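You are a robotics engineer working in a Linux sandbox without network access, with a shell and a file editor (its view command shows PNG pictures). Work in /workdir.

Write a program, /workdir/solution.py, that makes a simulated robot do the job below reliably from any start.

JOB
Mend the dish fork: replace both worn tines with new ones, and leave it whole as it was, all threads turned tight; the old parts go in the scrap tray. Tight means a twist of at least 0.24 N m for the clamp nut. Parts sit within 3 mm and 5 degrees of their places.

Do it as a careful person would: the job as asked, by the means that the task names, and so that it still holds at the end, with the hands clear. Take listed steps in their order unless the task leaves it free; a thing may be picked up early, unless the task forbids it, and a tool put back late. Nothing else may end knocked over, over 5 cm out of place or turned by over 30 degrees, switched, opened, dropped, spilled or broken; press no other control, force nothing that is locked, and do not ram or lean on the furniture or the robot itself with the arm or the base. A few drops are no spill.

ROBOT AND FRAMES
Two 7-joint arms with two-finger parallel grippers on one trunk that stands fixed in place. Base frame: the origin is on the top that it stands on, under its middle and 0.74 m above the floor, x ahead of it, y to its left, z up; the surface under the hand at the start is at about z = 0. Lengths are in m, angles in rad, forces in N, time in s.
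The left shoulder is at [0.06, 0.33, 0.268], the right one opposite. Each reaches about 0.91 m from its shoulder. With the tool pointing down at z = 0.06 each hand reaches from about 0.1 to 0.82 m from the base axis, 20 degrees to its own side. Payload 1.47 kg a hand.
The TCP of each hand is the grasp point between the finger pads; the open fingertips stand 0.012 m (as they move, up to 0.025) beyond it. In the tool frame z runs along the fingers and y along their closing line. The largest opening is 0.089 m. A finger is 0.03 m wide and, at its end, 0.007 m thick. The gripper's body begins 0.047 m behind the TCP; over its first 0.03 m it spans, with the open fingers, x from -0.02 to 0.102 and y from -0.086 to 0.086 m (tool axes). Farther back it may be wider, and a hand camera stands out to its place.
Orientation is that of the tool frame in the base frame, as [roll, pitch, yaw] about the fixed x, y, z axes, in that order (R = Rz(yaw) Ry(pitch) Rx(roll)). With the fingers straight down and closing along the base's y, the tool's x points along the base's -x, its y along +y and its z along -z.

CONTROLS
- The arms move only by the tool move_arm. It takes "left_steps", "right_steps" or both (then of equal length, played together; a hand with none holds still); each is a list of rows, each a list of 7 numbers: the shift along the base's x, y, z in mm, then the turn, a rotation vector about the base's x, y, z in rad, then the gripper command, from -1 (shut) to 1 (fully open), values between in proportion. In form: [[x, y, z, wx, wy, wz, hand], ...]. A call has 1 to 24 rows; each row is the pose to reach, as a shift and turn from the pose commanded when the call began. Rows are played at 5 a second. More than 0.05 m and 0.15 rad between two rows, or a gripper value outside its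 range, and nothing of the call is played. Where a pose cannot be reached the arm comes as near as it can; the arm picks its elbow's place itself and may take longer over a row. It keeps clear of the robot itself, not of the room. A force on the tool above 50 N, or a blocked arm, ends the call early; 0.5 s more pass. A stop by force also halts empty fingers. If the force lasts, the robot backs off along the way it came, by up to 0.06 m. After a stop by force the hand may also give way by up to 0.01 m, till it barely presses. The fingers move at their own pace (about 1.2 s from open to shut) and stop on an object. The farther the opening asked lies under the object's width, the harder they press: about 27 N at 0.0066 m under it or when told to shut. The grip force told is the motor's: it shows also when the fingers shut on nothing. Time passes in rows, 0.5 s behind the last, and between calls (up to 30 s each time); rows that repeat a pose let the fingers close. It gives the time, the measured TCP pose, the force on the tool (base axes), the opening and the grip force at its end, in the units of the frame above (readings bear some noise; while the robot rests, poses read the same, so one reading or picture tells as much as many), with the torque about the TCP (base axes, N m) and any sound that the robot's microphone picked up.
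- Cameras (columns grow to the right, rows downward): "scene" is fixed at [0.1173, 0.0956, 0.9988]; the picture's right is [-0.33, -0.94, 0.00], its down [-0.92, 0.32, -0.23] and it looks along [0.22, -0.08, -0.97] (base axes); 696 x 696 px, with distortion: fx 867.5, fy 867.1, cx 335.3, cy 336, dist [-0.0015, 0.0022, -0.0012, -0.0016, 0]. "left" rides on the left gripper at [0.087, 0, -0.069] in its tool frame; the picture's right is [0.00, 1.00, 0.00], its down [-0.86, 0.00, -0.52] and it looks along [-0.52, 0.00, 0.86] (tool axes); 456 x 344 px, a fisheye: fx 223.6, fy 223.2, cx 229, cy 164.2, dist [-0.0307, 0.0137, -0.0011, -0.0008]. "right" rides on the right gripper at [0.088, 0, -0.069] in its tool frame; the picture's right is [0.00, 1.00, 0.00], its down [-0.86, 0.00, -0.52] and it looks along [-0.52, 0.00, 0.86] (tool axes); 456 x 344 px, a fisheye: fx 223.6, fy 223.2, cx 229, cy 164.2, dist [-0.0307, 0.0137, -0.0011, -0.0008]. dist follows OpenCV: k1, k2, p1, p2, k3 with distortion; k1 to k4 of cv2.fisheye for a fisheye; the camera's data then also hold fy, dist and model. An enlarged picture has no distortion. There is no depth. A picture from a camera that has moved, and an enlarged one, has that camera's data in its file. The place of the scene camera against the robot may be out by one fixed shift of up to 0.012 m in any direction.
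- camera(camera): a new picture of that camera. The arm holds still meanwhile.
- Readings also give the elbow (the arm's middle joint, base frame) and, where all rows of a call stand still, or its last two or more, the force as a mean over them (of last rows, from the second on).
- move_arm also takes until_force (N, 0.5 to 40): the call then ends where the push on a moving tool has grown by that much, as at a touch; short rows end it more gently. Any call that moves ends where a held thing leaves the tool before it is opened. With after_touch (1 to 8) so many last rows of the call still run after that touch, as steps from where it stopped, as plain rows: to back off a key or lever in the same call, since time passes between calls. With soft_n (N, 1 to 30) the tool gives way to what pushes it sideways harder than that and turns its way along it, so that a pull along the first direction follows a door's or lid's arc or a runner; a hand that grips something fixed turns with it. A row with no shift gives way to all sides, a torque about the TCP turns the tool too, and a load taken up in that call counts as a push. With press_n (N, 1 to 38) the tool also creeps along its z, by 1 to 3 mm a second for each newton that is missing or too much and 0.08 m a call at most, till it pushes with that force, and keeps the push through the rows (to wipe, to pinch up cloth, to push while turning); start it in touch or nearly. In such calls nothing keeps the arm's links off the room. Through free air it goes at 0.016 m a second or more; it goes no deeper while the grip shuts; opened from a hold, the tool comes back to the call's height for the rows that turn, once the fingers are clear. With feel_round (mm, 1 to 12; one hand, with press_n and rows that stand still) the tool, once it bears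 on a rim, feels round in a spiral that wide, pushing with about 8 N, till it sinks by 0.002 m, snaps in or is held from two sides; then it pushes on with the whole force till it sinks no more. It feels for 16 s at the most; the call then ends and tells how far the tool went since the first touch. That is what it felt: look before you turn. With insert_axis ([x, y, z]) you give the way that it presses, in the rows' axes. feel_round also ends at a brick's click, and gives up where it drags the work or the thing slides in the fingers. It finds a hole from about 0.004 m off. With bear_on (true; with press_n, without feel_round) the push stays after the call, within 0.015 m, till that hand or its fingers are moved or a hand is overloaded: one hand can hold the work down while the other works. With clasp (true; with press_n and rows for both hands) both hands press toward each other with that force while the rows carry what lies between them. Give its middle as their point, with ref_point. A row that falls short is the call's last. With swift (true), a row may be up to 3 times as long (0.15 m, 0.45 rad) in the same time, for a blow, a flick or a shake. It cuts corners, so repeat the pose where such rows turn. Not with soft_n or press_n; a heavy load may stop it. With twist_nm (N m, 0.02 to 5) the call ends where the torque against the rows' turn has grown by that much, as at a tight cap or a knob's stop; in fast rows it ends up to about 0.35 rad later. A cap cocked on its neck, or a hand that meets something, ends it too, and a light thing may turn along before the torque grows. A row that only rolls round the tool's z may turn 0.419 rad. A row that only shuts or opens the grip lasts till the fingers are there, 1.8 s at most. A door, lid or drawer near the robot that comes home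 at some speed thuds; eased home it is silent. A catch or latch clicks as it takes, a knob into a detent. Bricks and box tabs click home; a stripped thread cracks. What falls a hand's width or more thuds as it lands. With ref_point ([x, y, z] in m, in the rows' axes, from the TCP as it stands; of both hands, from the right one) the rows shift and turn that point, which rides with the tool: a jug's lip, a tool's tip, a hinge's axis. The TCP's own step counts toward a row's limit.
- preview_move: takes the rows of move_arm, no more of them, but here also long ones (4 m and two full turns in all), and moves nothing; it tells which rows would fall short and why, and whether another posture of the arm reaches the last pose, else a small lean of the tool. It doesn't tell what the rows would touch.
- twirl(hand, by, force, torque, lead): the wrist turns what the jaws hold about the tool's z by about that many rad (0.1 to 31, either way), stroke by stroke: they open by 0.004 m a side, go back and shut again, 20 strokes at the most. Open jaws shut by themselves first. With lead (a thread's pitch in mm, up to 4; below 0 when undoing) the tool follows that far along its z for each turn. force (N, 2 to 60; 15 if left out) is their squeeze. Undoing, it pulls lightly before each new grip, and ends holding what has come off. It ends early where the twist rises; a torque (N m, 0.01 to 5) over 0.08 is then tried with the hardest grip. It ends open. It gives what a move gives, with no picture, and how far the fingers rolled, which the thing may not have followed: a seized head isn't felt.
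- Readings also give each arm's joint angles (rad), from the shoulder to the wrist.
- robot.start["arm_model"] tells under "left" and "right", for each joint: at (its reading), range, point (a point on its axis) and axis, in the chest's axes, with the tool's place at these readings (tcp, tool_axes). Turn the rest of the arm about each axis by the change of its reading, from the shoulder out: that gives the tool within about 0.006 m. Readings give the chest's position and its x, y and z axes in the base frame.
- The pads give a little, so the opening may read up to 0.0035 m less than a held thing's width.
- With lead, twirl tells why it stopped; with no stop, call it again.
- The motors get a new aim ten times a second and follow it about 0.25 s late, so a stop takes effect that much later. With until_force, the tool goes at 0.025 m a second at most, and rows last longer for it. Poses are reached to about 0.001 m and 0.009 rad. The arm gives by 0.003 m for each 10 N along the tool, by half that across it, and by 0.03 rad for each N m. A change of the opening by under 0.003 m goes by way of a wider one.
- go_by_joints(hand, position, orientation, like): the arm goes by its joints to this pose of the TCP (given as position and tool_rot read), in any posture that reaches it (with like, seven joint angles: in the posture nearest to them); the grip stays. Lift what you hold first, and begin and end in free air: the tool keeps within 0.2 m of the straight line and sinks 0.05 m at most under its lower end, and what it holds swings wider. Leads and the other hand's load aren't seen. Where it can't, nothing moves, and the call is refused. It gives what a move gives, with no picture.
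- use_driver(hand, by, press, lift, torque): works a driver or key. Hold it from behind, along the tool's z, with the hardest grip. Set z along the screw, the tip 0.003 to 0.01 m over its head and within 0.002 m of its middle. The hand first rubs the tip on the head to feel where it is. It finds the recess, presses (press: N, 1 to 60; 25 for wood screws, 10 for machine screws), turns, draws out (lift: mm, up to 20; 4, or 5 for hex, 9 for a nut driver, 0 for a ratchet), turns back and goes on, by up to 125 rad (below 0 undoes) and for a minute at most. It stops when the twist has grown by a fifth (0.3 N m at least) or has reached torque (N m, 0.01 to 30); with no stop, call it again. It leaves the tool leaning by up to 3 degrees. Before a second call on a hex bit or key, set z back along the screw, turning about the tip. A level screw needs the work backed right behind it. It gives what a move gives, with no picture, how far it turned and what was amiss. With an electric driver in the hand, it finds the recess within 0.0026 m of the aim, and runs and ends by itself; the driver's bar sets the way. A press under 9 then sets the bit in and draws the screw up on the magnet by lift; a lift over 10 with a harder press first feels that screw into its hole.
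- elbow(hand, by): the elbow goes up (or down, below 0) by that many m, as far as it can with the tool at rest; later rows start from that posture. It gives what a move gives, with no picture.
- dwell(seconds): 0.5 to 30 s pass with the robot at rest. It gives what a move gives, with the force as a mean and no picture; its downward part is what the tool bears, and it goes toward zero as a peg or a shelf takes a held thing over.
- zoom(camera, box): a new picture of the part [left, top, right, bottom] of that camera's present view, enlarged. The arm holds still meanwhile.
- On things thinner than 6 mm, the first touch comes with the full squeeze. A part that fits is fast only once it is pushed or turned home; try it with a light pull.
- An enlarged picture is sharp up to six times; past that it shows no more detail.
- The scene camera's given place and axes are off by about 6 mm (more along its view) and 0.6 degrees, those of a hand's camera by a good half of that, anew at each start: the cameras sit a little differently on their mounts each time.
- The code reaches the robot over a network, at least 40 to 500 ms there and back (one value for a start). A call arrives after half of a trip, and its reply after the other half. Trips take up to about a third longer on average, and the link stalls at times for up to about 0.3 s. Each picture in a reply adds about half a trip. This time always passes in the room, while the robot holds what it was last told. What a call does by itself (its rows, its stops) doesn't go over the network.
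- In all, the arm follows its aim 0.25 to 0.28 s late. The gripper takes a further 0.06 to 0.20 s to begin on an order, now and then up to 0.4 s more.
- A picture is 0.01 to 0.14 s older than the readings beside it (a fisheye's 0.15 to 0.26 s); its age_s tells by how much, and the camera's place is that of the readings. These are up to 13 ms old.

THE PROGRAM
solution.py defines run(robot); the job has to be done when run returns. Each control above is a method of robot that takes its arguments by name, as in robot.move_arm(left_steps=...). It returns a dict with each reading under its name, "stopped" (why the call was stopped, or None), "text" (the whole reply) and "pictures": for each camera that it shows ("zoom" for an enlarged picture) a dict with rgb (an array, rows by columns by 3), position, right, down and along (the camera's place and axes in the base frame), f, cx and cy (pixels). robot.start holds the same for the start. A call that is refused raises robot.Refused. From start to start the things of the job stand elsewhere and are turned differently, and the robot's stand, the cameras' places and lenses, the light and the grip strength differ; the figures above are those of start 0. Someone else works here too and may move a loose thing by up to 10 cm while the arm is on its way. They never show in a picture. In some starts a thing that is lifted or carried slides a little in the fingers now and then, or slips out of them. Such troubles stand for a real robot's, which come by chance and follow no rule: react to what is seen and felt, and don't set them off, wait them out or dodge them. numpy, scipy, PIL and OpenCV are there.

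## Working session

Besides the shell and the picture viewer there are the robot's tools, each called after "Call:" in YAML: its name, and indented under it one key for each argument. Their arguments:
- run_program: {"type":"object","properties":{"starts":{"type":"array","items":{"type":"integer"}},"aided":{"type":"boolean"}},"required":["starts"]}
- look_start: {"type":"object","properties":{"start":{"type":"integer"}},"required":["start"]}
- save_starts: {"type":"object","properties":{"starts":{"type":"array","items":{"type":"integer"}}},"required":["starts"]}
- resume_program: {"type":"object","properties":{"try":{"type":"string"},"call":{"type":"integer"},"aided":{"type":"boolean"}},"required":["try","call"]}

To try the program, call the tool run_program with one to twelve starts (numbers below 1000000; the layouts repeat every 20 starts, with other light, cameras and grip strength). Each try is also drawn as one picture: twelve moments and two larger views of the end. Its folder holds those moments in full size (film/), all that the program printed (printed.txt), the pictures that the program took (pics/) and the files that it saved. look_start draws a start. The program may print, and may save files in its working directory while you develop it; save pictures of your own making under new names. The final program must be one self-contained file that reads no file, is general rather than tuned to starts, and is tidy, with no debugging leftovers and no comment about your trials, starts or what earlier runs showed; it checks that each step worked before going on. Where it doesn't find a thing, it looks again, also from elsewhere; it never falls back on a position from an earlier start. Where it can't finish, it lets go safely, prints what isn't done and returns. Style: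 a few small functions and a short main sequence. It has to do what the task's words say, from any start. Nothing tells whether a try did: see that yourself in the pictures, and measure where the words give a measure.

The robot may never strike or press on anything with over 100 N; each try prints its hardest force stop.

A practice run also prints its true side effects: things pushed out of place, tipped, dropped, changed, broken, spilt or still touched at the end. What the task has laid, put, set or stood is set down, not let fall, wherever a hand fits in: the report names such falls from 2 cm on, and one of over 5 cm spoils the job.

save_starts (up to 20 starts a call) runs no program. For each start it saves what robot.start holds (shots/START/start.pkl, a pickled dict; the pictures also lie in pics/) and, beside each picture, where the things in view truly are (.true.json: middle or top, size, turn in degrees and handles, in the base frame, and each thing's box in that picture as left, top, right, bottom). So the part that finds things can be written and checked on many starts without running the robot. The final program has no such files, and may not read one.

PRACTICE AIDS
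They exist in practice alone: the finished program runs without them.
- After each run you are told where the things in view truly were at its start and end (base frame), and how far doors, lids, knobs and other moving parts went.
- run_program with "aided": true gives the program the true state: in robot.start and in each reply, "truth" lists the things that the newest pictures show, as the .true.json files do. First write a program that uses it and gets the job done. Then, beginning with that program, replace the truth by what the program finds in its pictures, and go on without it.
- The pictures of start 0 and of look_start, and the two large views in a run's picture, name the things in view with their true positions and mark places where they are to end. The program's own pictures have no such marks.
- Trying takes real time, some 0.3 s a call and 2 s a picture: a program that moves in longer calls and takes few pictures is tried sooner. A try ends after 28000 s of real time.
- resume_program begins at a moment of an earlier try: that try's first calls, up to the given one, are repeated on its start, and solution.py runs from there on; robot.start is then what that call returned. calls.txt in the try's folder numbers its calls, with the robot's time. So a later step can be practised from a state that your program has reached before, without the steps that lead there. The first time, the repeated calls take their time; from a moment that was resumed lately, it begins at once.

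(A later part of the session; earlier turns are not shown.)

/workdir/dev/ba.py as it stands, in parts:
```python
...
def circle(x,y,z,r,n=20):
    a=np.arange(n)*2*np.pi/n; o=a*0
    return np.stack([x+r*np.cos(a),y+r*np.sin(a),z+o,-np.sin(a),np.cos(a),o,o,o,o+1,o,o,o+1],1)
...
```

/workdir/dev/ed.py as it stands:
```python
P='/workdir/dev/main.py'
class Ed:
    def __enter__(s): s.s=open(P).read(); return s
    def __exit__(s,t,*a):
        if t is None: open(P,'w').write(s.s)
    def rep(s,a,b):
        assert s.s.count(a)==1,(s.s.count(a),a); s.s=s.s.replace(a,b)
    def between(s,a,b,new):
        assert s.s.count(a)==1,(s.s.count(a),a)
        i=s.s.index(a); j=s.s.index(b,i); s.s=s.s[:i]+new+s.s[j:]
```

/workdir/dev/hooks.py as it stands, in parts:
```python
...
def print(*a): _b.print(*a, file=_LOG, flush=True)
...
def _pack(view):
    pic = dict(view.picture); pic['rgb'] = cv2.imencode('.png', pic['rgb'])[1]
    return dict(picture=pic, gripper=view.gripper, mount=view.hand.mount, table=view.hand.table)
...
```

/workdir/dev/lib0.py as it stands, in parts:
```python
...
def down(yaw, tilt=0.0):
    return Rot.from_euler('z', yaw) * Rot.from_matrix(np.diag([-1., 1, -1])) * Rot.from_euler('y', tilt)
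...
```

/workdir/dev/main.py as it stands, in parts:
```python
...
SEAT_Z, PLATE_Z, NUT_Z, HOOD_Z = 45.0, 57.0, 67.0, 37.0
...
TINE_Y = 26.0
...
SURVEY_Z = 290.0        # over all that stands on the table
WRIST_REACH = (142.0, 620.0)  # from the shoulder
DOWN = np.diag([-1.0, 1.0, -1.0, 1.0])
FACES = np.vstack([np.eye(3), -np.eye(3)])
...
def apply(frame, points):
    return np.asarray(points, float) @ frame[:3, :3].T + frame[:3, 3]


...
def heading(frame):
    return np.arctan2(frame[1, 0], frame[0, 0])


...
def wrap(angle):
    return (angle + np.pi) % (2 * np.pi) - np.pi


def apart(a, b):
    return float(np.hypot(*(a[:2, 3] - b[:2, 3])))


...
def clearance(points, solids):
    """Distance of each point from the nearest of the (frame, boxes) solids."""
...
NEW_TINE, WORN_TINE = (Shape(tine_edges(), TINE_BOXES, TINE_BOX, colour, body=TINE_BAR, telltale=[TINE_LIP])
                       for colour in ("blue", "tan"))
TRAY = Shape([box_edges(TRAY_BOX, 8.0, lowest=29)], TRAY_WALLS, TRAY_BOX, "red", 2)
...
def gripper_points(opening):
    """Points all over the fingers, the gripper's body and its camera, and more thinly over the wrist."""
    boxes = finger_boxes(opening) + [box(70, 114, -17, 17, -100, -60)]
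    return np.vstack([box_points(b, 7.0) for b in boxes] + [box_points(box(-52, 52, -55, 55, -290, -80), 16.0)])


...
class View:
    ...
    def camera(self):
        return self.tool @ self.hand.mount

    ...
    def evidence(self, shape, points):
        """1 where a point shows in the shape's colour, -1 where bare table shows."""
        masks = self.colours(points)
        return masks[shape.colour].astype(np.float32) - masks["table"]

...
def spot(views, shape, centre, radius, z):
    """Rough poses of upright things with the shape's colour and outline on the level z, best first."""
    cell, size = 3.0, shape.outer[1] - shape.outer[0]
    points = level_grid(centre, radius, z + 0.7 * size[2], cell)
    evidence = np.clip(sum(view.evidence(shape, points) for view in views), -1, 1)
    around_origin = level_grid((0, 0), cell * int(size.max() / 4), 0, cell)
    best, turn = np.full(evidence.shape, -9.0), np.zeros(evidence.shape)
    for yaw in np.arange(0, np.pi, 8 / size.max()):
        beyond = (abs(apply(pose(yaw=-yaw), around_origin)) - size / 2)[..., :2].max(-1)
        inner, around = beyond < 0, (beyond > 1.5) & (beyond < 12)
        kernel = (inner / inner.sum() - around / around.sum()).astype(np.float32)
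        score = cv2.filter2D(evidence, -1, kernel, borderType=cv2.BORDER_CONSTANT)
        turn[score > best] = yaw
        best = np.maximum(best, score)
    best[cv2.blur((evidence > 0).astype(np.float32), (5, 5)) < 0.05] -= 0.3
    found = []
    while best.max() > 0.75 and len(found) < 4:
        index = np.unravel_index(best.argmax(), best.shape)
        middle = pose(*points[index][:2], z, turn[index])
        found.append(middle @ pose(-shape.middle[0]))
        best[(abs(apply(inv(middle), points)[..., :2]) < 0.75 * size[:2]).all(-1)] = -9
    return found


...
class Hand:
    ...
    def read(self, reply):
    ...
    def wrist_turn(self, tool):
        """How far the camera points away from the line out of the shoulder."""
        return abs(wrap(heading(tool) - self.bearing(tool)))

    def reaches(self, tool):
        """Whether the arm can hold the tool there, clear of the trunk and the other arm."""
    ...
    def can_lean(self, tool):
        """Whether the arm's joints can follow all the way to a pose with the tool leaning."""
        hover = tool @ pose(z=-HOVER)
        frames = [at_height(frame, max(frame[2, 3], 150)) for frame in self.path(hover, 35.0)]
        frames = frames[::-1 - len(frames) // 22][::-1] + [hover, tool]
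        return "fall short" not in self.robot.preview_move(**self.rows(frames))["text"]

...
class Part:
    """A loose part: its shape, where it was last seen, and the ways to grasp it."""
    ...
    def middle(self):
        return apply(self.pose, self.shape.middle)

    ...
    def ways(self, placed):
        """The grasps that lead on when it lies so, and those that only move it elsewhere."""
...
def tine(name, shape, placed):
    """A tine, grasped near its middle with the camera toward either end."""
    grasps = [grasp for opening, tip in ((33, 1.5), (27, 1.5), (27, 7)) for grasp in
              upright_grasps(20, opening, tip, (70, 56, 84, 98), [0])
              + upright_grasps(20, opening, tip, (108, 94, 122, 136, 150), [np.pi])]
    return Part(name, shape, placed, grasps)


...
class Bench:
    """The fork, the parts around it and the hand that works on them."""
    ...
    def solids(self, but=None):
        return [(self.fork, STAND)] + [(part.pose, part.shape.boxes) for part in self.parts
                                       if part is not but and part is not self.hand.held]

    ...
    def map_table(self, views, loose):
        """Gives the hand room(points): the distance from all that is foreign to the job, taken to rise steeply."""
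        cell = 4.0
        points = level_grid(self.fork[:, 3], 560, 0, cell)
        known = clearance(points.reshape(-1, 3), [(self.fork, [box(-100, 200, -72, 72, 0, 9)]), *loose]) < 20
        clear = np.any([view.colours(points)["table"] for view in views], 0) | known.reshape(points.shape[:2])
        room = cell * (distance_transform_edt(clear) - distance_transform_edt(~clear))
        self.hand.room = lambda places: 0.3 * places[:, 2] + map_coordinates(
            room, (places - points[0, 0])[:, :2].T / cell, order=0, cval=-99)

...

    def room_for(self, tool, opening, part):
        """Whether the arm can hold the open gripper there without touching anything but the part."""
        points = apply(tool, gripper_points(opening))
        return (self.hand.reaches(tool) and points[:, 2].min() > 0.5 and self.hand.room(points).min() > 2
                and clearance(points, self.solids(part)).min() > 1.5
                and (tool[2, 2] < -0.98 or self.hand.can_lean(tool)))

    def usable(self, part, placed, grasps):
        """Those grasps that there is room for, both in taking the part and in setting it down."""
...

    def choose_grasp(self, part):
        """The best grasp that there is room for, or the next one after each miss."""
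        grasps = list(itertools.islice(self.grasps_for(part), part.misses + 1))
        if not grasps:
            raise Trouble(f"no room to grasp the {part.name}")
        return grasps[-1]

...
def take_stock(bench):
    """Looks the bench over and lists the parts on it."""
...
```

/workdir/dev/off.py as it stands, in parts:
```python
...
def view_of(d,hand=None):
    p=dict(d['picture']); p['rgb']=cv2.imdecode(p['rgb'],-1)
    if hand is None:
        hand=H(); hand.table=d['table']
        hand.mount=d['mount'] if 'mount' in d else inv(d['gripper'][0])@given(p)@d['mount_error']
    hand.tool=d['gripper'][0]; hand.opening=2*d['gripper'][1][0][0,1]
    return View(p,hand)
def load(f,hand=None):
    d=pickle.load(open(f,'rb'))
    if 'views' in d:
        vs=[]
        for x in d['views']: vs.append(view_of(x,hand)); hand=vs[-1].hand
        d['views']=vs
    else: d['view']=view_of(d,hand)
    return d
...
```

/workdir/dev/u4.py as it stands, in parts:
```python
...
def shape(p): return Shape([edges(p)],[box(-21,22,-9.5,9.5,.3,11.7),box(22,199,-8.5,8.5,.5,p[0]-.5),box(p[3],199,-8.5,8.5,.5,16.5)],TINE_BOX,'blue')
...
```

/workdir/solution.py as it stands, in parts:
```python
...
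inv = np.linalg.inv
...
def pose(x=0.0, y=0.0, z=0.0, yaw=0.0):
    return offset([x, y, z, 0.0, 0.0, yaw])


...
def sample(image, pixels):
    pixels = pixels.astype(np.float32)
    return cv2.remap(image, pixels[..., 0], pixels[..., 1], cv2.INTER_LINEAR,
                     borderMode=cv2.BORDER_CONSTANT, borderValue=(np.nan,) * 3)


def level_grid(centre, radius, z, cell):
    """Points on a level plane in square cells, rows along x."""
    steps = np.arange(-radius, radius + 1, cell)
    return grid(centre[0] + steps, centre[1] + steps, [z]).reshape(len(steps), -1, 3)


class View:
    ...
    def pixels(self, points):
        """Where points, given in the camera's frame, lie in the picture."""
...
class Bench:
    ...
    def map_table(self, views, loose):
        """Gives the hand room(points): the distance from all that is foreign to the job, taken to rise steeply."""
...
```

```bash
cd /workdir; cat > dev/e12.py <<'E'


def _scenario(robot):
    kept = {}
    table = Bench.map_table
    def spy(self, views, loose):
        kept.update(views=[_pack(v) for v in views], loose=loose); table(self, views, loose)
    Bench.map_table = spy
    bench = Bench(robot); take_stock(bench)
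    kept.update(fork=bench.fork, parts=[p.pose for p in bench.parts], mount=bench.hand.mount, table=bench.hand.table,
                truth=robot.camera(camera='scene').get('truth'), start_truth=robot.start.get('truth'), last_truth=_STATE['truth'])
    _pickle.dump(kept, open('stock.pkl', 'wb'))
    for part in bench.parts[5:7]:
        rows = []
        for g in part.grasps:
            pts = apply(part.pose @ g.tool, gripper_points(g.opening))
            rows.append((bench.hand.reaches(part.pose @ g.tool), bench.hand.room(pts).min(), clearance(pts, bench.solids(part)).min()))
        print('TINE', part.middle.round(0), 'best room', max(r[1] for r in rows if r[0]).round(1), 'best clearance', max(r[2] for r in rows if r[0]).round(1), 'usable', len(list(bench.usable(part, part.pose, part.grasps))))
E
cat dev/main.py dev/hooks.py dev/e12.py > solution.py; python -c "import ast;ast.parse(open('solution.py').read())"; head -c 1500 shots/16/pics/000_scene.true.json
```

```text
{"time_s": 0.0, "things": [{"name": "new tine", "centre": [0.376, 0.162, 0.009], "size": [0.222, 0.02, 0.017], "yaw": -84.0, "tilt": 0, "foot_top_z": [0.0, 0.017], "box": [350, 408, 509, 554]}, {"name": "new tine", "centre": [0.465, 0.152, 0.009], "size": [0.222, 0.02, 0.017], "yaw": -86.0, "tilt": 0, "foot_top_z": [0.0, 0.017], "box": [418, 378, 576, 521]}, {"name": "fork hood", "centre": [0.296, 0.1, 0.065], "size": [0.055, 0.091, 0.056], "yaw": -90.0, "tilt": 0, "foot_top_z": [0.037, 0.093], "box": [352, 474, 462, 588]}, {"name": "worn tine", "centre": [0.27, 0.189, 0.053], "size": [0.222, 0.02, 0.017], "yaw": -90.0, "tilt": 0, "foot_top_z": [0.045, 0.062], "box": [265, 407, 364, 530]}, {"name": "worn tine", "centre": [0.322, 0.189, 0.053], "size": [0.222, 0.02, 0.017], "yaw": -90.0, "tilt": 0, "foot_top_z":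 [0.045, 0.062], "box": [305, 385, 406, 497]}, {"name": "scrap tray", "top": [0.264, 0.488, 0.004], "size": [0.112, 0.262], "yaw": -75.0}, {"name": "leaflet", "centre": [0.597, 0.152, 0.133], "size": [0.42, 0.193, 0.265], "yaw": -91.0, "tilt": 0, "foot_top_z": [0.0, 0.265], "box": [403, 108, 697, 572]}, {"name": "scrap tray", "centre": [0.264, 0.488, 0.015], "size": [0.12, 0.27, 0.03], "yaw": -75.0, "tilt": 0, "foot_top_z": [0.0, 0.03], "box": [105, 254, 294, 432]}, {"name": "stop pin", "centre": [0.416, -0.25, 0.011], "size": [0.016, 0.016, 0.022], "yaw": 90.0, "tilt": 0, "foot_top_z": [0.0, 0.022]}, {"name": "stop pin", "centre": [0.361, -0.25, 0.011], "size": [0.016,
```

Call:
run_program:
  starts: [716,719,713,714,703,705,702,706,710,711]
  aided: true

```text
start 716: the program ran to its end; ended at 73 s after 28 calls; force stops 0; side effects: none; picture: runs/037_start716/film.png
truly, at the start (base frame, m): new tine middle [0.376, 0.162, 0.009], turned -84.0 degrees; new tine middle [0.465, 0.152, 0.009], turned -86.0 degrees; fork hood middle [0.296, 0.1, 0.065], turned -90.0 degrees; worn tine middle [0.27, 0.189, 0.053], turned -90.0 degrees; worn tine middle [0.322, 0.189, 0.053], turned -90.0 degrees; scrap tray top [0.264, 0.488, 0.004], turned -75.0 degrees; leaflet middle [0.597, 0.152, 0.133], turned -91.0 degrees; scrap tray middle [0.264, 0.488, 0.015], turned -75.0 degrees; stop pin middle [0.416, -0.25, 0.011], turned 90.0 degrees; stop pin middle [0.361, -0.25, 0.011], turned 90.0 degrees; yellow lane button middle [0.271, 0.754, 0.024], turned -90.0 degrees
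truly, at the end (base frame, m): new tine middle [0.376, 0.162, 0.009], turned -84.0 degrees; new tine middle [0.465, 0.152, 0.009], turned -86.0 degrees; fork hood middle [0.296, 0.1, 0.065], turned -90.0 degrees; worn tine middle [0.27, 0.189, 0.053], turned -90.0 degrees; worn tine middle [0.322, 0.189, 0.053], turned -90.0 degrees; scrap tray top [0.264, 0.488, 0.004], turned -75.0 degrees; leaflet middle [0.597, 0.152, 0.133], turned -91.0 degrees; scrap tray middle [0.264, 0.488, 0.015], turned -75.0 degrees

start 719: the program ran to its end; ended at 52 s after 23 calls; force stops 0; side effects: none; picture: runs/037_start719/film.png
truly, at the start (base frame, m): new tine middle [0.384, 0.066, 0.009], turned 109.0 degrees; new tine middle [0.46, 0.039, 0.009], turned -88.0 degrees; fork hood middle [0.296, -0.1, 0.065], turned -90.0 degrees; worn tine middle [0.27, -0.011, 0.053], turned -90.0 degrees; worn tine middle [0.322, -0.011, 0.053], turned -90.0 degrees; scrap tray top [0.331, 0.311, 0.004], turned -83.0 degrees; leaflet middle [0.603, -0.047, 0.133], turned -87.0 degrees; scrap tray middle [0.331, 0.311, 0.015], turned -83.0 degrees
truly, at the end (base frame, m): new tine middle [0.384, 0.066, 0.009], turned 109.0 degrees; new tine middle [0.46, 0.039, 0.009], turned -88.0 degrees; fork hood middle [0.296, -0.1, 0.065], turned -90.0 degrees; worn tine middle [0.27, -0.011, 0.053], turned -90.0 degrees; worn tine middle [0.322, -0.011, 0.053], turned -90.0 degrees; scrap tray top [0.331, 0.311, 0.004], turned -83.0 degrees; leaflet middle [0.603, -0.047, 0.133], turned -87.0 degrees; scrap tray middle [0.331, 0.311, 0.015], turned -83.0 degrees

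start 713: the program ran to its end; ended at 68 s after 25 calls; force stops 0; side effects: none; picture: runs/037_start713/film.png
truly, at the start (base frame, m): new tine middle [0.382, 0.179, 0.009], turned 104.0 degrees; new tine middle [0.463, 0.115, 0.009], turned -85.0 degrees; fork hood middle [0.296, 0.0, 0.065], turned -90.0 degrees; worn tine middle [0.27, 0.089, 0.053], turned -90.0 degrees; worn tine middle [0.322, 0.089, 0.053], turned -90.0 degrees; scrap tray top [0.367, 0.411, 0.004], turned -74.0 degrees; leaflet middle [0.615, 0.077, 0.133], turned -90.0 degrees; scrap tray middle [0.367, 0.411, 0.015], turned -74.0 degrees
truly, at the end (base frame, m): new tine middle [0.382, 0.179, 0.009], turned 104.0 degrees; new tine middle [0.463, 0.115, 0.009], turned -85.0 degrees; fork hood middle [0.296, 0.0, 0.065], turned -90.0 degrees; worn tine middle [0.27, 0.089, 0.053], turned -90.0 degrees; worn tine middle [0.322, 0.089, 0.053], turned -90.0 degrees; scrap tray top [0.367, 0.411, 0.004], turned -74.0 degrees; leaflet middle [0.615, 0.077, 0.133], turned -90.0 degrees; scrap tray middle [0.367, 0.411, 0.015], turned -74.0 degrees

start 714: the program ran to its end; ended at 64 s after 26 calls; force stops 0; side effects: none; picture: runs/037_start714/film.png
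truly, at the start (base frame, m): new tine middle [0.108, 0.14, 0.009], turned 113.0 degrees; new tine middle [0.419, 0.138, 0.009], turned -59.0 degrees; fork hood middle [0.296, 0.1, 0.065], turned -90.0 degrees; worn tine middle [0.27, 0.189, 0.053], turned -90.0 degrees; worn tine middle [0.322, 0.189, 0.053], turned -90.0 degrees; scrap tray top [0.341, 0.516, 0.004], turned -106.0 degrees; scrap tray middle [0.341, 0.516, 0.015], turned -106.0 degrees; leaflet middle [0.617, 0.177, 0.133], turned -90.0 degrees; yellow lane button middle [0.271, 0.754, 0.024], turned -90.0 degrees; red lane button middle [0.221, 0.754, 0.024], turned -90.0 degrees
truly, at the end (base frame, m): new tine middle [0.108, 0.14, 0.009], turned 113.0 degrees; new tine middle [0.419, 0.138, 0.009], turned -59.0 degrees; fork hood middle [0.296, 0.1, 0.065], turned -90.0 degrees; worn tine middle [0.27, 0.189, 0.053], turned -90.0 degrees; worn tine middle [0.322, 0.189, 0.053], turned -90.0 degrees; scrap tray top [0.341, 0.516, 0.004], turned -106.0 degrees; leaflet middle [0.617, 0.177, 0.133], turned -90.0 degrees; scrap tray middle [0.341, 0.516, 0.015], turned -106.0 degrees

start 703: the program ran to its end; ended at 57 s after 24 calls; force stops 0; side effects: none; picture: runs/037_start703/film.png
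truly, at the start (base frame, m): new tine middle [0.369, 0.033, 0.009], turned -88.0 degrees; new tine middle [0.434, 0.057, 0.009], turned -89.0 degrees; fork hood middle [0.296, -0.1, 0.065], turned -90.0 degrees; worn tine middle [0.27, -0.011, 0.053], turned -90.0 degrees; worn tine middle [0.322, -0.011, 0.053], turned -90.0 degrees; scrap tray top [0.327, 0.318, 0.004], turned -77.0 degrees; leaflet middle [0.588, -0.07, 0.133], turned -90.0 degrees; scrap tray middle [0.327, 0.318, 0.015], turned -77.0 degrees; stop pin middle [0.416, -0.45, 0.011], turned 90.0 degrees; stop pin middle [0.361, -0.45, 0.011], turned 90.0 degrees; thumb nut middle [0.416, -0.51, 0.009], turned 90.0 degrees
truly, at the end (base frame, m): new tine middle [0.369, 0.033, 0.009], turned -88.0 degrees; new tine middle [0.434, 0.057, 0.009], turned -89.0 degrees; fork hood middle [0.296, -0.1, 0.065], turned -90.0 degrees; worn tine middle [0.27, -0.011, 0.053], turned -90.0 degrees; worn tine middle [0.322, -0.011, 0.053], turned -90.0 degrees; scrap tray top [0.327, 0.318, 0.004], turned -77.0 degrees; leaflet middle [0.588, -0.07, 0.133], turned -90.0 degrees; scrap tray middle [0.327, 0.318, 0.015], turned -77.0 degrees

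start 705: the program ran to its end; ended at 67 s after 26 calls; force stops 0; side effects: none; picture: runs/037_start705/film.png
truly, at the start (base frame, m): new tine middle [0.397, 0.176, 0.009], turned -88.0 degrees; new tine middle [0.458, 0.253, 0.009], turned 95.0 degrees; fork hood middle [0.296, 0.1, 0.065], turned -90.0 degrees; worn tine middle [0.27, 0.189, 0.053], turned -90.0 degrees; worn tine middle [0.322, 0.189, 0.053], turned -90.0 degrees; scrap tray top [0.263, 0.464, 0.004], turned -77.0 degrees; scrap tray middle [0.263, 0.464, 0.015], turned -77.0 degrees; leaflet middle [0.604, 0.143, 0.133], turned -91.0 degrees; yellow lane button middle [0.271, 0.754, 0.024], turned -90.0 degrees
truly, at the end (base frame, m): new tine middle [0.397, 0.176, 0.009], turned -88.0 degrees; new tine middle [0.458, 0.253, 0.009], turned 95.0 degrees; fork hood middle [0.296, 0.1, 0.065], turned -90.0 degrees; worn tine middle [0.27, 0.189, 0.053], turned -90.0 degrees; worn tine middle [0.322, 0.189, 0.053], turned -90.0 degrees; scrap tray top [0.263, 0.464, 0.004], turned -77.0 degrees; leaflet middle [0.604, 0.143, 0.133], turned -91.0 degrees; scrap tray middle [0.263, 0.464, 0.015], turned -77.0 degrees

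start 702: the program ran to its end; ended at 52 s after 24 calls; force stops 0; side effects: none; picture: runs/037_start702/film.png
truly, at the start (base frame, m): new tine middle [0.294, 0.126, 0.009], turned -15.0 degrees; new tine middle [0.469, 0.073, 0.009], turned 100.0 degrees; fork hood middle [0.296, -0.1, 0.065], turned -90.0 degrees; worn tine middle [0.27, -0.011, 0.053], turned -90.0 degrees; worn tine middle [0.322, -0.011, 0.053], turned -90.0 degrees; scrap tray top [0.402, 0.289, 0.004], turned -83.0 degrees; leaflet middle [0.623, -0.05, 0.133], turned -90.0 degrees; scrap tray middle [0.402, 0.289, 0.015], turned -83.0 degrees; stop pin middle [0.361, -0.45, 0.011], turned 90.0 degrees; stop pin middle [0.416, -0.45, 0.011], turned 90.0 degrees
truly, at the end (base frame, m): new tine middle [0.294, 0.126, 0.009], turned -15.0 degrees; new tine middle [0.469, 0.073, 0.009], turned 100.0 degrees; fork hood middle [0.296, -0.1, 0.065], turned -90.0 degrees; worn tine middle [0.27, -0.011, 0.053], turned -90.0 degrees; worn tine middle [0.322, -0.011, 0.053], turned -90.0 degrees; scrap tray top [0.402, 0.289, 0.004], turned -83.0 degrees; leaflet middle [0.623, -0.05, 0.133], turned -90.0 degrees; scrap tray middle [0.402, 0.289, 0.015], turned -83.0 degrees

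start 706: the program ran to its end; ended at 58 s after 30 calls; force stops 0; side effects: none; picture: runs/037_start706/film.png
truly, at the start (base frame, m): new tine middle [0.367, 0.022, 0.009], turned -82.0 degrees; new tine middle [0.458, 0.048, 0.009], turned 109.0 degrees; fork hood middle [0.296, -0.1, 0.065], turned -90.0 degrees; worn tine middle [0.27, -0.011, 0.053], turned -90.0 degrees; worn tine middle [0.322, -0.011, 0.053], turned -90.0 degrees; scrap tray top [0.333, 0.253, 0.004], turned -97.0 degrees; leaflet middle [0.625, -0.03, 0.133], turned -90.0 degrees; scrap tray middle [0.333, 0.253, 0.015], turned -97.0 degrees; stop pin middle [0.416, -0.45, 0.011], turned 90.0 degrees; stop pin middle [0.361, -0.45, 0.011], turned 90.0 degrees
truly, at the end (base frame, m): new tine middle [0.367, 0.022, 0.009], turned -82.0 degrees; new tine middle [0.458, 0.048, 0.009], turned 109.0 degrees; fork hood middle [0.296, -0.1, 0.065], turned -90.0 degrees; worn tine middle [0.27, -0.011, 0.053], turned -90.0 degrees; worn tine middle [0.322, -0.011, 0.053], turned -90.0 degrees; scrap tray top [0.333, 0.253, 0.004], turned -97.0 degrees; leaflet middle [0.625, -0.03, 0.133], turned -90.0 degrees; scrap tray middle [0.333, 0.253, 0.015], turned -97.0 degrees

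start 710: the program ran to its end; ended at 55 s after 26 calls; force stops 0; side effects: none; picture: runs/037_start710/film.png
truly, at the start (base frame, m): new tine middle [0.136, 0.046, 0.009], turned 76.0 degrees; new tine middle [0.424, 0.031, 0.009], turned -75.0 degrees; fork hood middle [0.296, -0.1, 0.065], turned -90.0 degrees; worn tine middle [0.27, -0.011, 0.053], turned -90.0 degrees; worn tine middle [0.322, -0.011, 0.053], turned -90.0 degrees; scrap tray top [0.305, 0.256, 0.004], turned -85.0 degrees; scrap tray middle [0.305, 0.256, 0.015], turned -85.0 degrees; leaflet middle [0.603, -0.048, 0.133], turned -89.0 degrees
truly, at the end (base frame, m): new tine middle [0.136, 0.046, 0.009], turned 76.0 degrees; new tine middle [0.424, 0.031, 0.009], turned -75.0 degrees; fork hood middle [0.296, -0.1, 0.065], turned -90.0 degrees; worn tine middle [0.27, -0.011, 0.053], turned -90.0 degrees; worn tine middle [0.322, -0.011, 0.053], turned -90.0 degrees; scrap tray top [0.305, 0.256, 0.004], turned -85.0 degrees; leaflet middle [0.603, -0.048, 0.133], turned -89.0 degrees; scrap tray middle [0.305, 0.256, 0.015], turned -85.0 degrees

start 711: the program ran to its end; ended at 51 s after 23 calls; force stops 0; side effects: none; picture: runs/037_start711/film.png
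truly, at the start (base frame, m): new tine middle [0.397, -0.031, 0.009], turned 101.0 degrees; new tine middle [0.465, 0.024, 0.009], turned -86.0 degrees; fork hood middle [0.296, -0.1, 0.065], turned -90.0 degrees; worn tine middle [0.27, -0.011, 0.053], turned -90.0 degrees; worn tine middle [0.322, -0.011, 0.053], turned -90.0 degrees; scrap tray top [0.448, 0.256, 0.004], turned -90.0 degrees; leaflet middle [0.605, -0.1, 0.133], turned -90.0 degrees; scrap tray middle [0.448, 0.256, 0.015], turned -90.0 degrees
truly, at the end (base frame, m): new tine middle [0.397, -0.031, 0.009], turned 101.0 degrees; new tine middle [0.465, 0.024, 0.009], turned -86.0 degrees; fork hood middle [0.296, -0.1, 0.065], turned -90.0 degrees; worn tine middle [0.27, -0.011, 0.053], turned -90.0 degrees; worn tine middle [0.322, -0.011, 0.053], turned -90.0 degrees; scrap tray top [0.448, 0.256, 0.004], turned -90.0 degrees; leaflet middle [0.605, -0.1, 0.133], turned -90.0 degrees; scrap tray middle [0.448, 0.256, 0.015], turned -90.0 degrees
```

```bash
cd /workdir; cp dev/final_v8.py solution.py; for d in runs/037_*; do echo "== $d"; grep -E "^TINE|Trace|Error" $d/log.txt; grep "spot TRAY" $d/log.txt | tail -1; done
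cat > dev/st.py <<'E'
from off import *
import json,functools
class R: pass
def stock(run):
    s=int(run.split('start')[1]); r=R(); r.start=pickle.load(open(f'/workdir/shots/{s%20}/start.pkl','rb')); b=Bench(r)
    d=pickle.load(open(run+'/stock.pkl','rb')); b.fork=d['fork']; b.hand.mount=d['mount']; b.hand.table=d['table']
    b.views=[view_of(x,b.hand) for x in d['views']]; b.d=d
    b.map_table(b.views,d['loose'])
    b.truth=json.load(open(f'/workdir/shots/{s%20}/pics/000_scene.true.json'))['things']
    for c in ('left','right'): b.truth+=json.load(open(f'/workdir/shots/{s%20}/pics/000_{c}.true.json'))['things']
    return b
def true_pose(b,name):
    t=next(t for t in b.truth if t['name']==name and 'centre' in t); return pose(1000*t['centre'][0],1000*t['centre'][1],0,np.radians(t['yaw']))
if __name__=='__main__':
    tiles=[]
    for run in sorted(glob.glob('/workdir/runs/037_*'))[-2:]:
        b=stock(run); P=level_grid((380,b.fork[1,3]+100),300,0,2.0); r=b.hand.room(P.reshape(-1,3)).reshape(P.shape[:2])
        im=cv2.applyColorMap(np.clip(128+r*2,0,255).astype(np.uint8),cv2.COLORMAP_JET); im[r<0]//=3
        L=apply(true_pose(b,'leaflet'),[[-210,-96.5,0],[210,-96.5,0],[210,96.5,0],[-210,96.5,0]])
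        cv2.polylines(im,[np.round((L[:,:2]-P[0,0,:2])/2)[:,::-1].astype(np.int32)],True,(255,255,255),1)
        for p in b.d['parts'][5:7]:
            L=apply(p,[[-22,-10,0],[200,-10,0],[200,10,0],[-22,10,0]]); cv2.polylines(im,[np.round((L[:,:2]-P[0,0,:2])/2)[:,::-1].astype(np.int32)],True,(0,0,0),1)
        row=[im[::-1,::-1]]
        for v in b.views[:3]:
            row.append(np.nan_to_num(sample(v.picture['rgb'].astype(np.float32),v.pixels(apply(inv(v.camera),P)))).astype(np.uint8)[::-1,::-1,::-1])
        tiles.append(np.hstack(row))
    cv2.imwrite('/workdir/tmp/room.png',np.vstack(tiles))
E
cd dev && python st.py
```

```text
== runs/037_start702
TINE [293. 125.   8.] best room 169.0 best clearance 17.2 usable 6
TINE [467.  74.   8.] best room 24.8 best clearance 57.6 usable 26
  spot TRAY ['(403.9,283.9,0.0 yaw 180.0 up [0. 0. 1.])']
== runs/037_start703
TINE [368.  35.   8.] best room 80.8 best clearance 1.8 usable 2
TINE [434.  56.   8.] best room 8.8 best clearance 30.9 usable 27
  spot TRAY ['(329.0,320.0,0.0 yaw 180.0 up [0. 0. 1.])']
== runs/037_start705
TINE [398. 175.   8.] best room 64.8 best clearance 15.2 usable 24
TINE [458. 250.   8.] best room 8.8 best clearance 29.1 usable 13
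  spot TRAY ['(259.9,475.1,0.0 yaw 17.0 up [0. 0. 1.])']
== runs/037_start706
TINE [368.  20.   8.] best room 120.8 best clearance 3.2 usable 2
TINE [458.  44.   8.] best room 44.8 best clearance 59.9 usable 27
  spot TRAY ['(332.0,263.0,0.0 yaw 174.9 up [0. 0. 1.])']
== runs/037_start710
TINE [422.  32.   8.] best room 52.8 best clearance 30.6 usable 27
TINE [140.  47.   8.] best room 76.7 best clearance 57.6 usable 27
  spot TRAY ['(304.9,263.1,0.0 yaw 6.8 up [0. 0. 1.])']
== runs/037_start711
TINE [395. -31.   8.] best room 76.8 best clearance 11.3 usable 20
TINE [464.  26.   8.] best room -3.2 best clearance 47.7 usable 0
  spot TRAY ['(448.9,257.1,0.0 yaw 180.0 up [0. 0. 1.])']
== runs/037_start713
TINE [383. 177.   8.] best room 92.8 best clearance 11.4 usable 13
TINE [461. 117.   8.] best room 12.8 best clearance 32.6 usable 27
  spot TRAY ['(373.8,408.0,0.0 yaw 180.0 up [0. 0. 1.])']
== runs/037_start714
TINE [419. 136.   8.] best room 88.8 best clearance 27.9 usable 22
TINE [110. 139.   8.] best room 43.4 best clearance 57.6 usable 3
  spot TRAY ['(337.9,499.0,0.0 yaw 164.7 up [0. 0. 1.])']
== runs/037_start716
TINE [377. 163.   8.] best room 88.8 best clearance 3.2 usable 5
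TINE [464. 151.   8.] best room -7.2 best clearance 50.3 usable 0
  spot TRAY ['(259.9,499.2,0.0 yaw 18.7 up [0. 0. 1.])']
== runs/037_start719
TINE [383.  65.   8.] best room 84.8 best clearance 13.5 usable 11
TINE [461.  38.   8.] best room -7.2 best clearance 44.6 usable 0
  spot TRAY ['(331.9,314.2,0.0 yaw 180.0 up [0. 0. 1.])']
```

View /workdir/tmp/room.png

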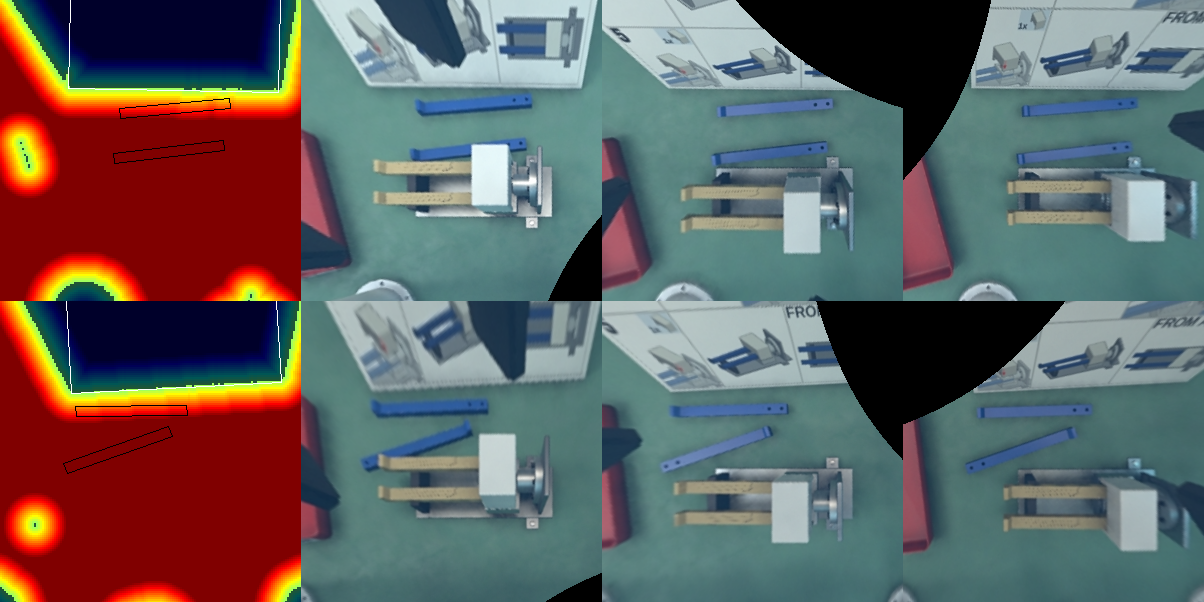

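```bash
cd /workdir/dev; cat > w1.py <<'E'
from st import *
tiles=[]
for run in ('037_start716','037_start719'):
    b=stock('/workdir/runs/'+run); L=true_pose(b,'leaflet'); row=[]
    for v in b.views[:3]:
        im=v.picture['rgb'][:,:,::-1].copy()
        for lean,c in ((0.3,(0,0,255)),(0.5,(0,255,0)),(0.7,(255,0,255))):
            pts=np.vstack([[[sx*210,-96.5+lean*z,z] for z in np.arange(0,266,12)] for sx in (1,-1)]+[[[x,-96.5+lean*265,265] for x in np.arange(-210,211,12)]])
            for p in v.pixels(apply(inv(v.camera)@L,pts)): cv2.circle(im,tuple(np.round(p).astype(int).tolist()),1,c,-1)
        row.append(im)
    tiles.append(np.hstack(row))
cv2.imwrite('/workdir/tmp/lean.png',np.vstack(tiles))
tiles=[]
for run in ('037_start713','037_start714','037_start703','037_start705'):
    b=stock('/workdir/runs/'+run); T=true_pose(b,'scrap tray')@pose(yaw=np.pi/2); P=level_grid(T[:2,3],220,21,2.0); row=[]
    ev=np.clip(sum(v.evidence(TRAY,P) for v in b.views),-1,1); row.append(np.dstack([((ev+1)*127).astype(np.uint8)]*3))
    for v in b.views[:3]: row.append(np.nan_to_num(sample(v.picture['rgb'].astype(np.float32),v.pixels(apply(inv(v.camera),P)))).astype(np.uint8)[:,:,::-1].copy())
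    for im in row:
        for F,c in ((T,(0,255,0)),(b.d['parts'][7],(255,255,0))):
            Q=apply(F,[[-135,-60,0],[135,-60,0],[135,60,0],[-135,60,0]]); cv2.polylines(im,[np.round((Q[:,:2]-P[0,0,:2])/2)[:,::-1].astype(np.int32)],True,c,1)
    tiles.append(np.hstack([r[::-1,::-1] for r in row])); print(run,len(b.views))
cv2.imwrite('/workdir/tmp/tray.png',np.vstack(tiles))
E
python w1.py
```

```text
037_start713 3
037_start714 3
037_start703 3
037_start705 3
```

View /workdir/tmp/lean.png

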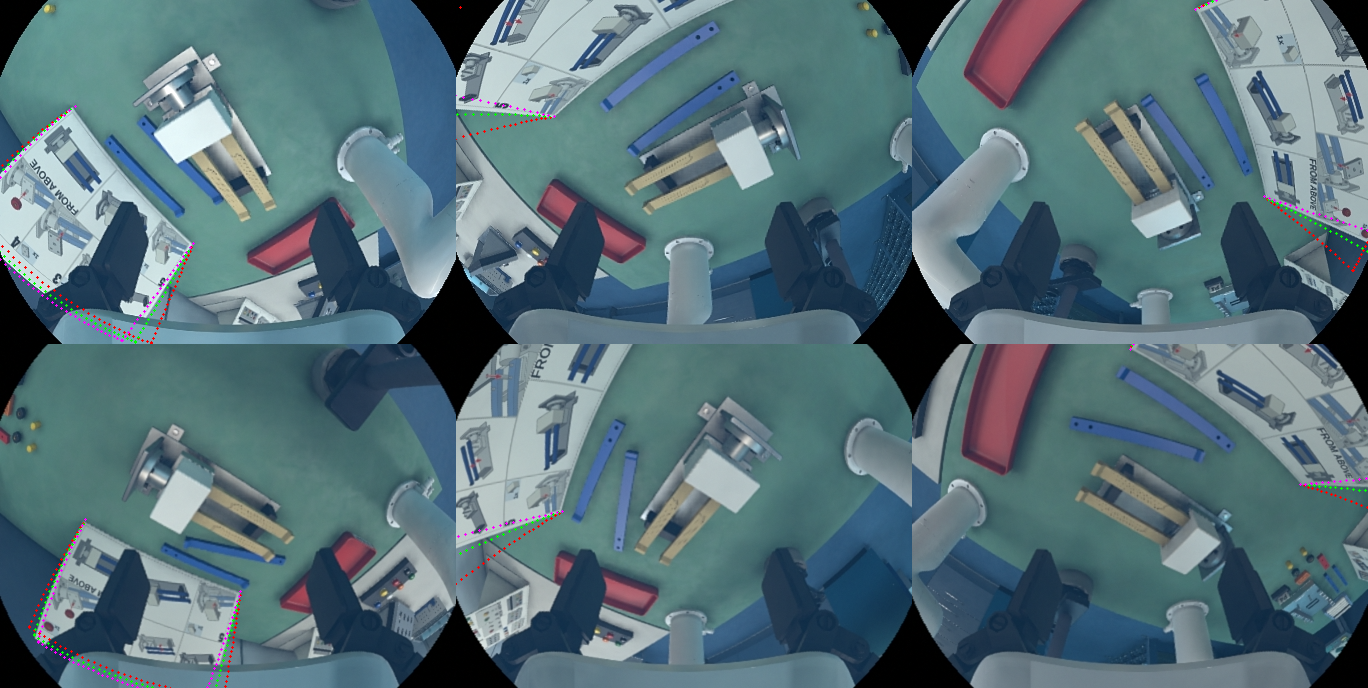

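View /workdir/tmp/tray.png

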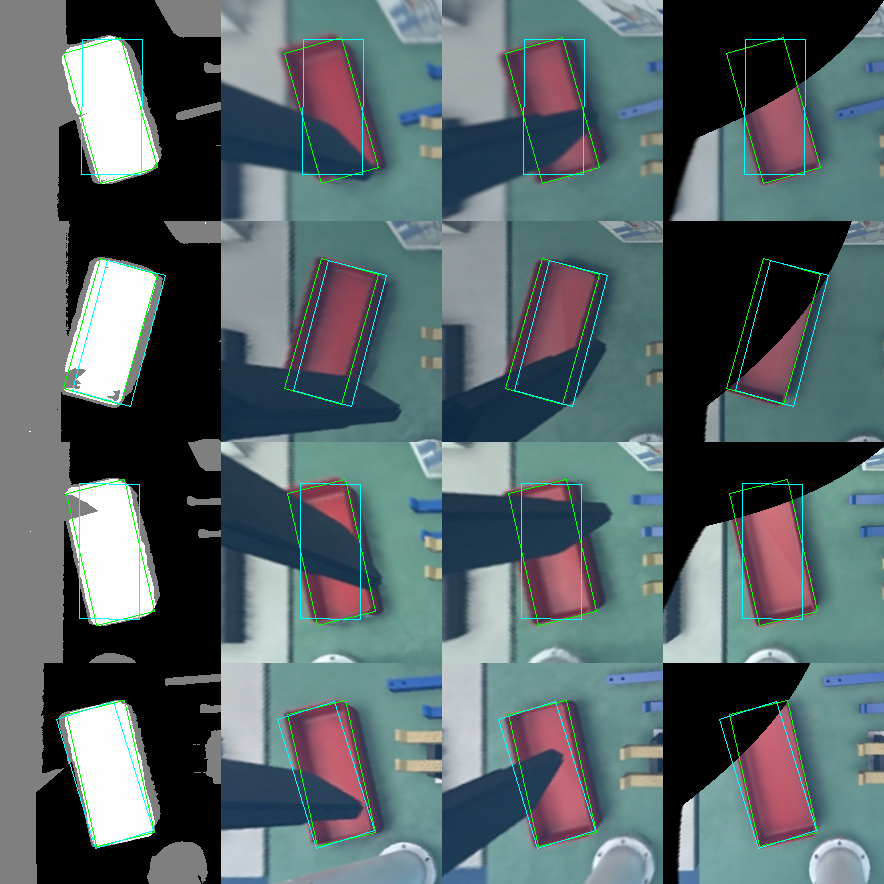

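```bash
cd /workdir/dev; cat > w2.py <<'E'
from ed import Ed
with Ed() as e:
    e.rep("(beyond > 1.5) & (beyond < 12)", "(beyond > 1.5) & (beyond < 8 + size[1] / 5)")
    e.rep("WRIST_REACH = (142.0, 620.0)  # from the shoulder\n",
          "WRIST_REACH = (142.0, 620.0)  # from the shoulder\n"
          "OVERHANGS = (0.3, 0.4, 0.5, 0.6)  # how far the hand may jut over a foreign thing's foot, per mm of height\n")
    e.rep("self.hand.room = lambda places: 0.3 * places[:, 2] + map_coordinates(",
          "self.hand.room = lambda places, overhang=OVERHANGS[0]: overhang * places[:, 2] + map_coordinates(")
    e.between("    def room_for(self, tool, opening, part):", "    def choose_grasp(self, part):", '''\
    def room_for(self, tool, opening, part, overhang=OVERHANGS[0]):
        """Whether the arm can hold the open gripper there without touching anything but the part."""
        points = apply(tool, gripper_points(opening))
        return (self.hand.reaches(tool) and points[:, 2].min() > 0.5 and self.hand.room(points, overhang).min() > 2
                and clearance(points, self.solids(part)).min() > 1.5
                and (tool[2, 2] < -0.98 or self.hand.can_lean(tool)))

    def usable(self, part, placed, grasps, overhang=OVERHANGS[0]):
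        """Those grasps that there is room for, both in taking the part and in setting it down."""
        if len(part.shape.twins) > 1:
            grasps = sorted(grasps, key=lambda grasp: self.hand.wrist_turn(placed @ grasp.tool))
        for grasp in grasps:
            if ((grasp.lay is None or apply(grasp.lay @ grasp.tool, gripper_points(grasp.width))[:, 2].min() > 0.5)
                    and self.room_for(placed @ grasp.tool, grasp.opening, part, overhang)):
                yield grasp

    def grasps_for(self, part, placed=None):
        """The usable grasps, those first that keep farthest from foreign things."""
        placed = part.pose if placed is None else placed
        return (grasp for overhang, way in itertools.product(OVERHANGS, part.ways(placed))
                for grasp in self.usable(part, placed, way, overhang))

''')
E
python w2.py; cat > w3.py <<'E'
from st import *
import time
for run in sorted(glob.glob('/workdir/runs/037_*')):
    b=stock(run); T=true_pose(b,'scrap tray')@pose(yaw=np.pi/2); f=spot(b.views,TRAY,apply(b.fork,(90,0,0)),600,0); o=b.d['parts'][7]
    er=lambda F:(apply(inv(T),F[:3,3])[:2].round(0),round(np.degrees(wrap(2*(heading(F)-heading(T)))/2),1))
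    print(run[-3:],'tray old',*er(o),'new',*er(f[0]),len(f))
E
python w3.py; cat > w4.py <<'E'
from st import *
import time
rng=np.random.default_rng(0)
def bench(s):
    r=R(); r.start=pickle.load(open(f'/workdir/shots/{s}/start.pkl','rb')); b=Bench(r); b.fork=pose(296,FORK_Y[s],0,np.pi/2); b.truth=[]
    for c in ('scene','left','right'): b.truth+=json.load(open(f'/workdir/shots/{s}/pics/000_{c}.true.json'))['things']
    return b
for s in range(20):
    runs=[r for r in glob.glob('/workdir/runs/037_*') if int(r[-3:])%20==s]
    b=stock(runs[0]) if runs else bench(s); L=true_pose(b,'leaflet')
    def true_room(P,overhang=0.3,L=L):
        q=abs(apply(inv(L),P)[:,:2])-[210,96.5]; return overhang*P[:,2]+np.linalg.norm(np.maximum(q,0),axis=1)+np.minimum(q.max(1),0)
    if not runs: b.hand.room=lambda P,overhang=0.3: true_room(P,overhang)-3
    b.hand.can_lean=lambda t:True
    ts={tuple(t['centre']):t for t in b.truth if t['name']=='new tine'}.values()
    new=sorted((tine('new tine',NEW_TINE,pose(1000*t['centre'][0],1000*t['centre'][1],0,np.radians(t['yaw'])+np.pi)@pose(-89)) for t in ts),key=lambda p:abs(apply(inv(b.fork),p.middle)[1]))
    b.parts=new+[Part('tray',TRAY,true_pose(b,'scrap tray')@pose(yaw=np.pi/2))]
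    seats=sorted((b.fork@pose(0,y,SEAT_Z) for y in (-TINE_Y,TINE_Y)),key=lambda seat:-apart(seat,new[1].pose)); out=[]
    for p,seat in zip(new,seats):
        true=p.pose; none=0; mov=0; worst=99
        for k in range(12):
            p.pose=true@pose(89)@pose(*rng.normal(size=2)*0.7,0,rng.normal()*0.006)@pose(-89); g=next(b.grasps_for(p),None)
            none+=g is None; mov+=g is not None and g.lay is not None
            if g: worst=min(worst,true_room(apply(p.pose@g.tool,gripper_points(g.opening)),0.52).min())
        p.pose=true; best=max(clearance(apply(true@g.tool,gripper_points(g.opening)),b.solids(p)).min() for g in p.grasps if b.hand.reaches(true@g.tool))
        rb=max(b.hand.room(apply(true@g.tool,gripper_points(g.opening)),0.6).min() for g in p.grasps if b.hand.reaches(true@g.tool))
        out.append(f'{p.middle[:2].round()} none {none} moving {mov} n {len(list(b.usable(p,true,p.grasps,0.6)))} clear {best:.1f} room {rb:.0f} true gap {worst:.0f}'); p.pose=seat
    print(s,'R' if runs else ' ',' | '.join(out),flush=True)
E
python w4.py
```

```text
702 tray old [ 1. -5.] -7.0 new [2. 1.] -0.2 1
703 tray old [2. 2.] -13.0 new [-2. -4.] -4.5 1
705 tray old [-0. 11.] 4.0 new [0. 2.] -1.1 1
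706 tray old [-2.  9.] 1.9 new [-1. -0.] -1.5 1
710 tray old [0. 6.] 1.8 new [-0.  0.] -1.6 1
711 tray old [2. 1.] -0.0 new [2. 1.] 1.7 1
713 tray old [ 6. -5.] -16.0 new [-0. -3.] -2.4 1
714 tray old [  2. -17.] 0.7 new [-0.  1.] 2.4 1
716 tray old [-1. 12.] 3.7 new [-1. -1.] -1.4 1
719 tray old [1. 3.] -7.0 new [-2.  0.] -3.6 1
0   [381.  48.] none 0 moving 0 n 27 clear 22.3 room 122 true gap 99 | [437.  18.] none 0 moving 0 n 27 clear 53.4 room 62 true gap 50
1   [381.  10.] none 0 moving 0 n 17 clear 21.9 room 129 true gap 94 | [463.   4.] none 0 moving 0 n 27 clear 72.5 room 28 true gap 20
2 R [294. 126.] none 0 moving 0 n 27 clear 35.3 room 197 true gap 99 | [469.  73.] none 0 moving 0 n 27 clear 78.6 room 34 true gap 18
3 R [369.  33.] none 0 moving 0 n 8 clear 8.6 room 98 true gap 80 | [434.  57.] none 0 moving 0 n 27 clear 55.9 room 30 true gap 17
4   [376. 225.] none 0 moving 0 n 26 clear 15.7 room 114 true gap 99 | [449.  39.] none 0 moving 0 n 27 clear 42.7 room 43 true gap 31
5 R [397. 176.] none 0 moving 0 n 27 clear 28.2 room 90 true gap 69 | [458. 253.] none 0 moving 0 n 27 clear 72.3 room 26 true gap 13
6 R [367.  22.] none 0 moving 0 n 6 clear 3.9 room 142 true gap 99 | [458.  48.] none 0 moving 0 n 27 clear 84.9 room 54 true gap 35
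7   [161.  37.] none 0 moving 0 n 12 clear 41.6 room 330 true gap 99 | [446. 153.] none 0 moving 0 n 27 clear 68.9 room 48 true gap 39
8   [375. 275.] none 0 moving 0 n 26 clear 9.1 room 103 true gap 91 | [429. 317.] none 0 moving 0 n 27 clear 50.6 room 50 true gap 40Traceback (most recent call last):
  File "/workdir/dev/w4.py", line 10, in <module>
    b=stock(runs[0]) if runs else bench(s); L=true_pose(b,'leaflet')
                                              ~~~~~~~~~^^^^^^^^^^^^^
  File "/workdir/dev/st.py", line 13, in true_pose
    t=next(t for t in b.truth if t['name']==name and 'centre' in t); return pose(1000*t['centre'][0],1000*t['centre'][1],0,np.radians(t['yaw']))
StopIteration
```

```bash
cd /workdir/dev; sed -i "s/^for s in range(20):/for s in range(9,20):/; s/; L=true_pose(b,'leaflet')$/; L=true_pose(b,'leaflet') if any(t['name']=='leaflet' for t in b.truth) else pose(600,0,0,-np.pi\/2)/" w4.py; sed -i "s/b.parts=new+\[Part('tray',TRAY,true_pose(b,'scrap tray')@pose(yaw=np.pi\/2))\]/b.parts=new+[Part('tray',TRAY,true_pose(b,'scrap tray')@pose(yaw=np.pi\/2))]\n    if len(new)<2: print(s,'only',len(new)); continue/" w4.py; python w4.py
```

```text
9   [290. 201.] none 0 moving 0 n 24 clear 33.1 room 247 true gap 99 | [159.  61.] none 0 moving 0 n 27 clear 61.2 room 335 true gap 99
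10 R [424.  31.] none 0 moving 0 n 27 clear 55.1 room 70 true gap 35 | [136.  47.] none 0 moving 0 n 27 clear 76.3 room 77 true gap 99
11 R [397. -31.] none 0 moving 0 n 27 clear 26.1 room 90 true gap 74 | [465.  24.] none 0 moving 12 n 27 clear 75.3 room 18 true gap 26
12   [374.   5.] none 0 moving 0 n 25 clear 7.3 room 105 true gap 92 | [448. -16.] none 0 moving 0 n 27 clear 60.8 room 29 true gap 21
13 R [382. 179.] none 0 moving 0 n 27 clear 25.2 room 110 true gap 99 | [463. 115.] none 0 moving 0 n 27 clear 72.1 room 34 true gap 14
14 R [419. 138.] none 0 moving 0 n 27 clear 37.6 room 110 true gap 54 | [108. 140.] none 0 moving 0 n 9 clear 65.8 room 62 true gap 99
15   [409.  46.] none 0 moving 0 n 27 clear 17.7 room 61 true gap 51 | [460.  20.] none 0 moving 12 n 24 clear 70.8 room 9 true gap 19
16 R [376. 162.] none 0 moving 0 n 25 clear 8.9 room 110 true gap 81 | [465. 152.] none 0 moving 12 n 24 clear 71.4 room 14 true gap 8
17   [403. 301.] none 0 moving 0 n 27 clear 34.5 room 86 true gap 77 | [479. 335.] none 0 moving 12 n 18 clear 88.5 room 11 true gap 13
18   [382. -83.] none 0 moving 0 n 26 clear 9.4 room 120 true gap 99 | [446.  16.] none 0 moving 0 n 27 clear 60.6 room 52 true gap 43
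19 R [384.  66.] none 0 moving 0 n 27 clear 23.4 room 98 true gap 80 | [460.  39.] none 0 moving 12 n 27 clear 62.5 room 14 true gap 6
```

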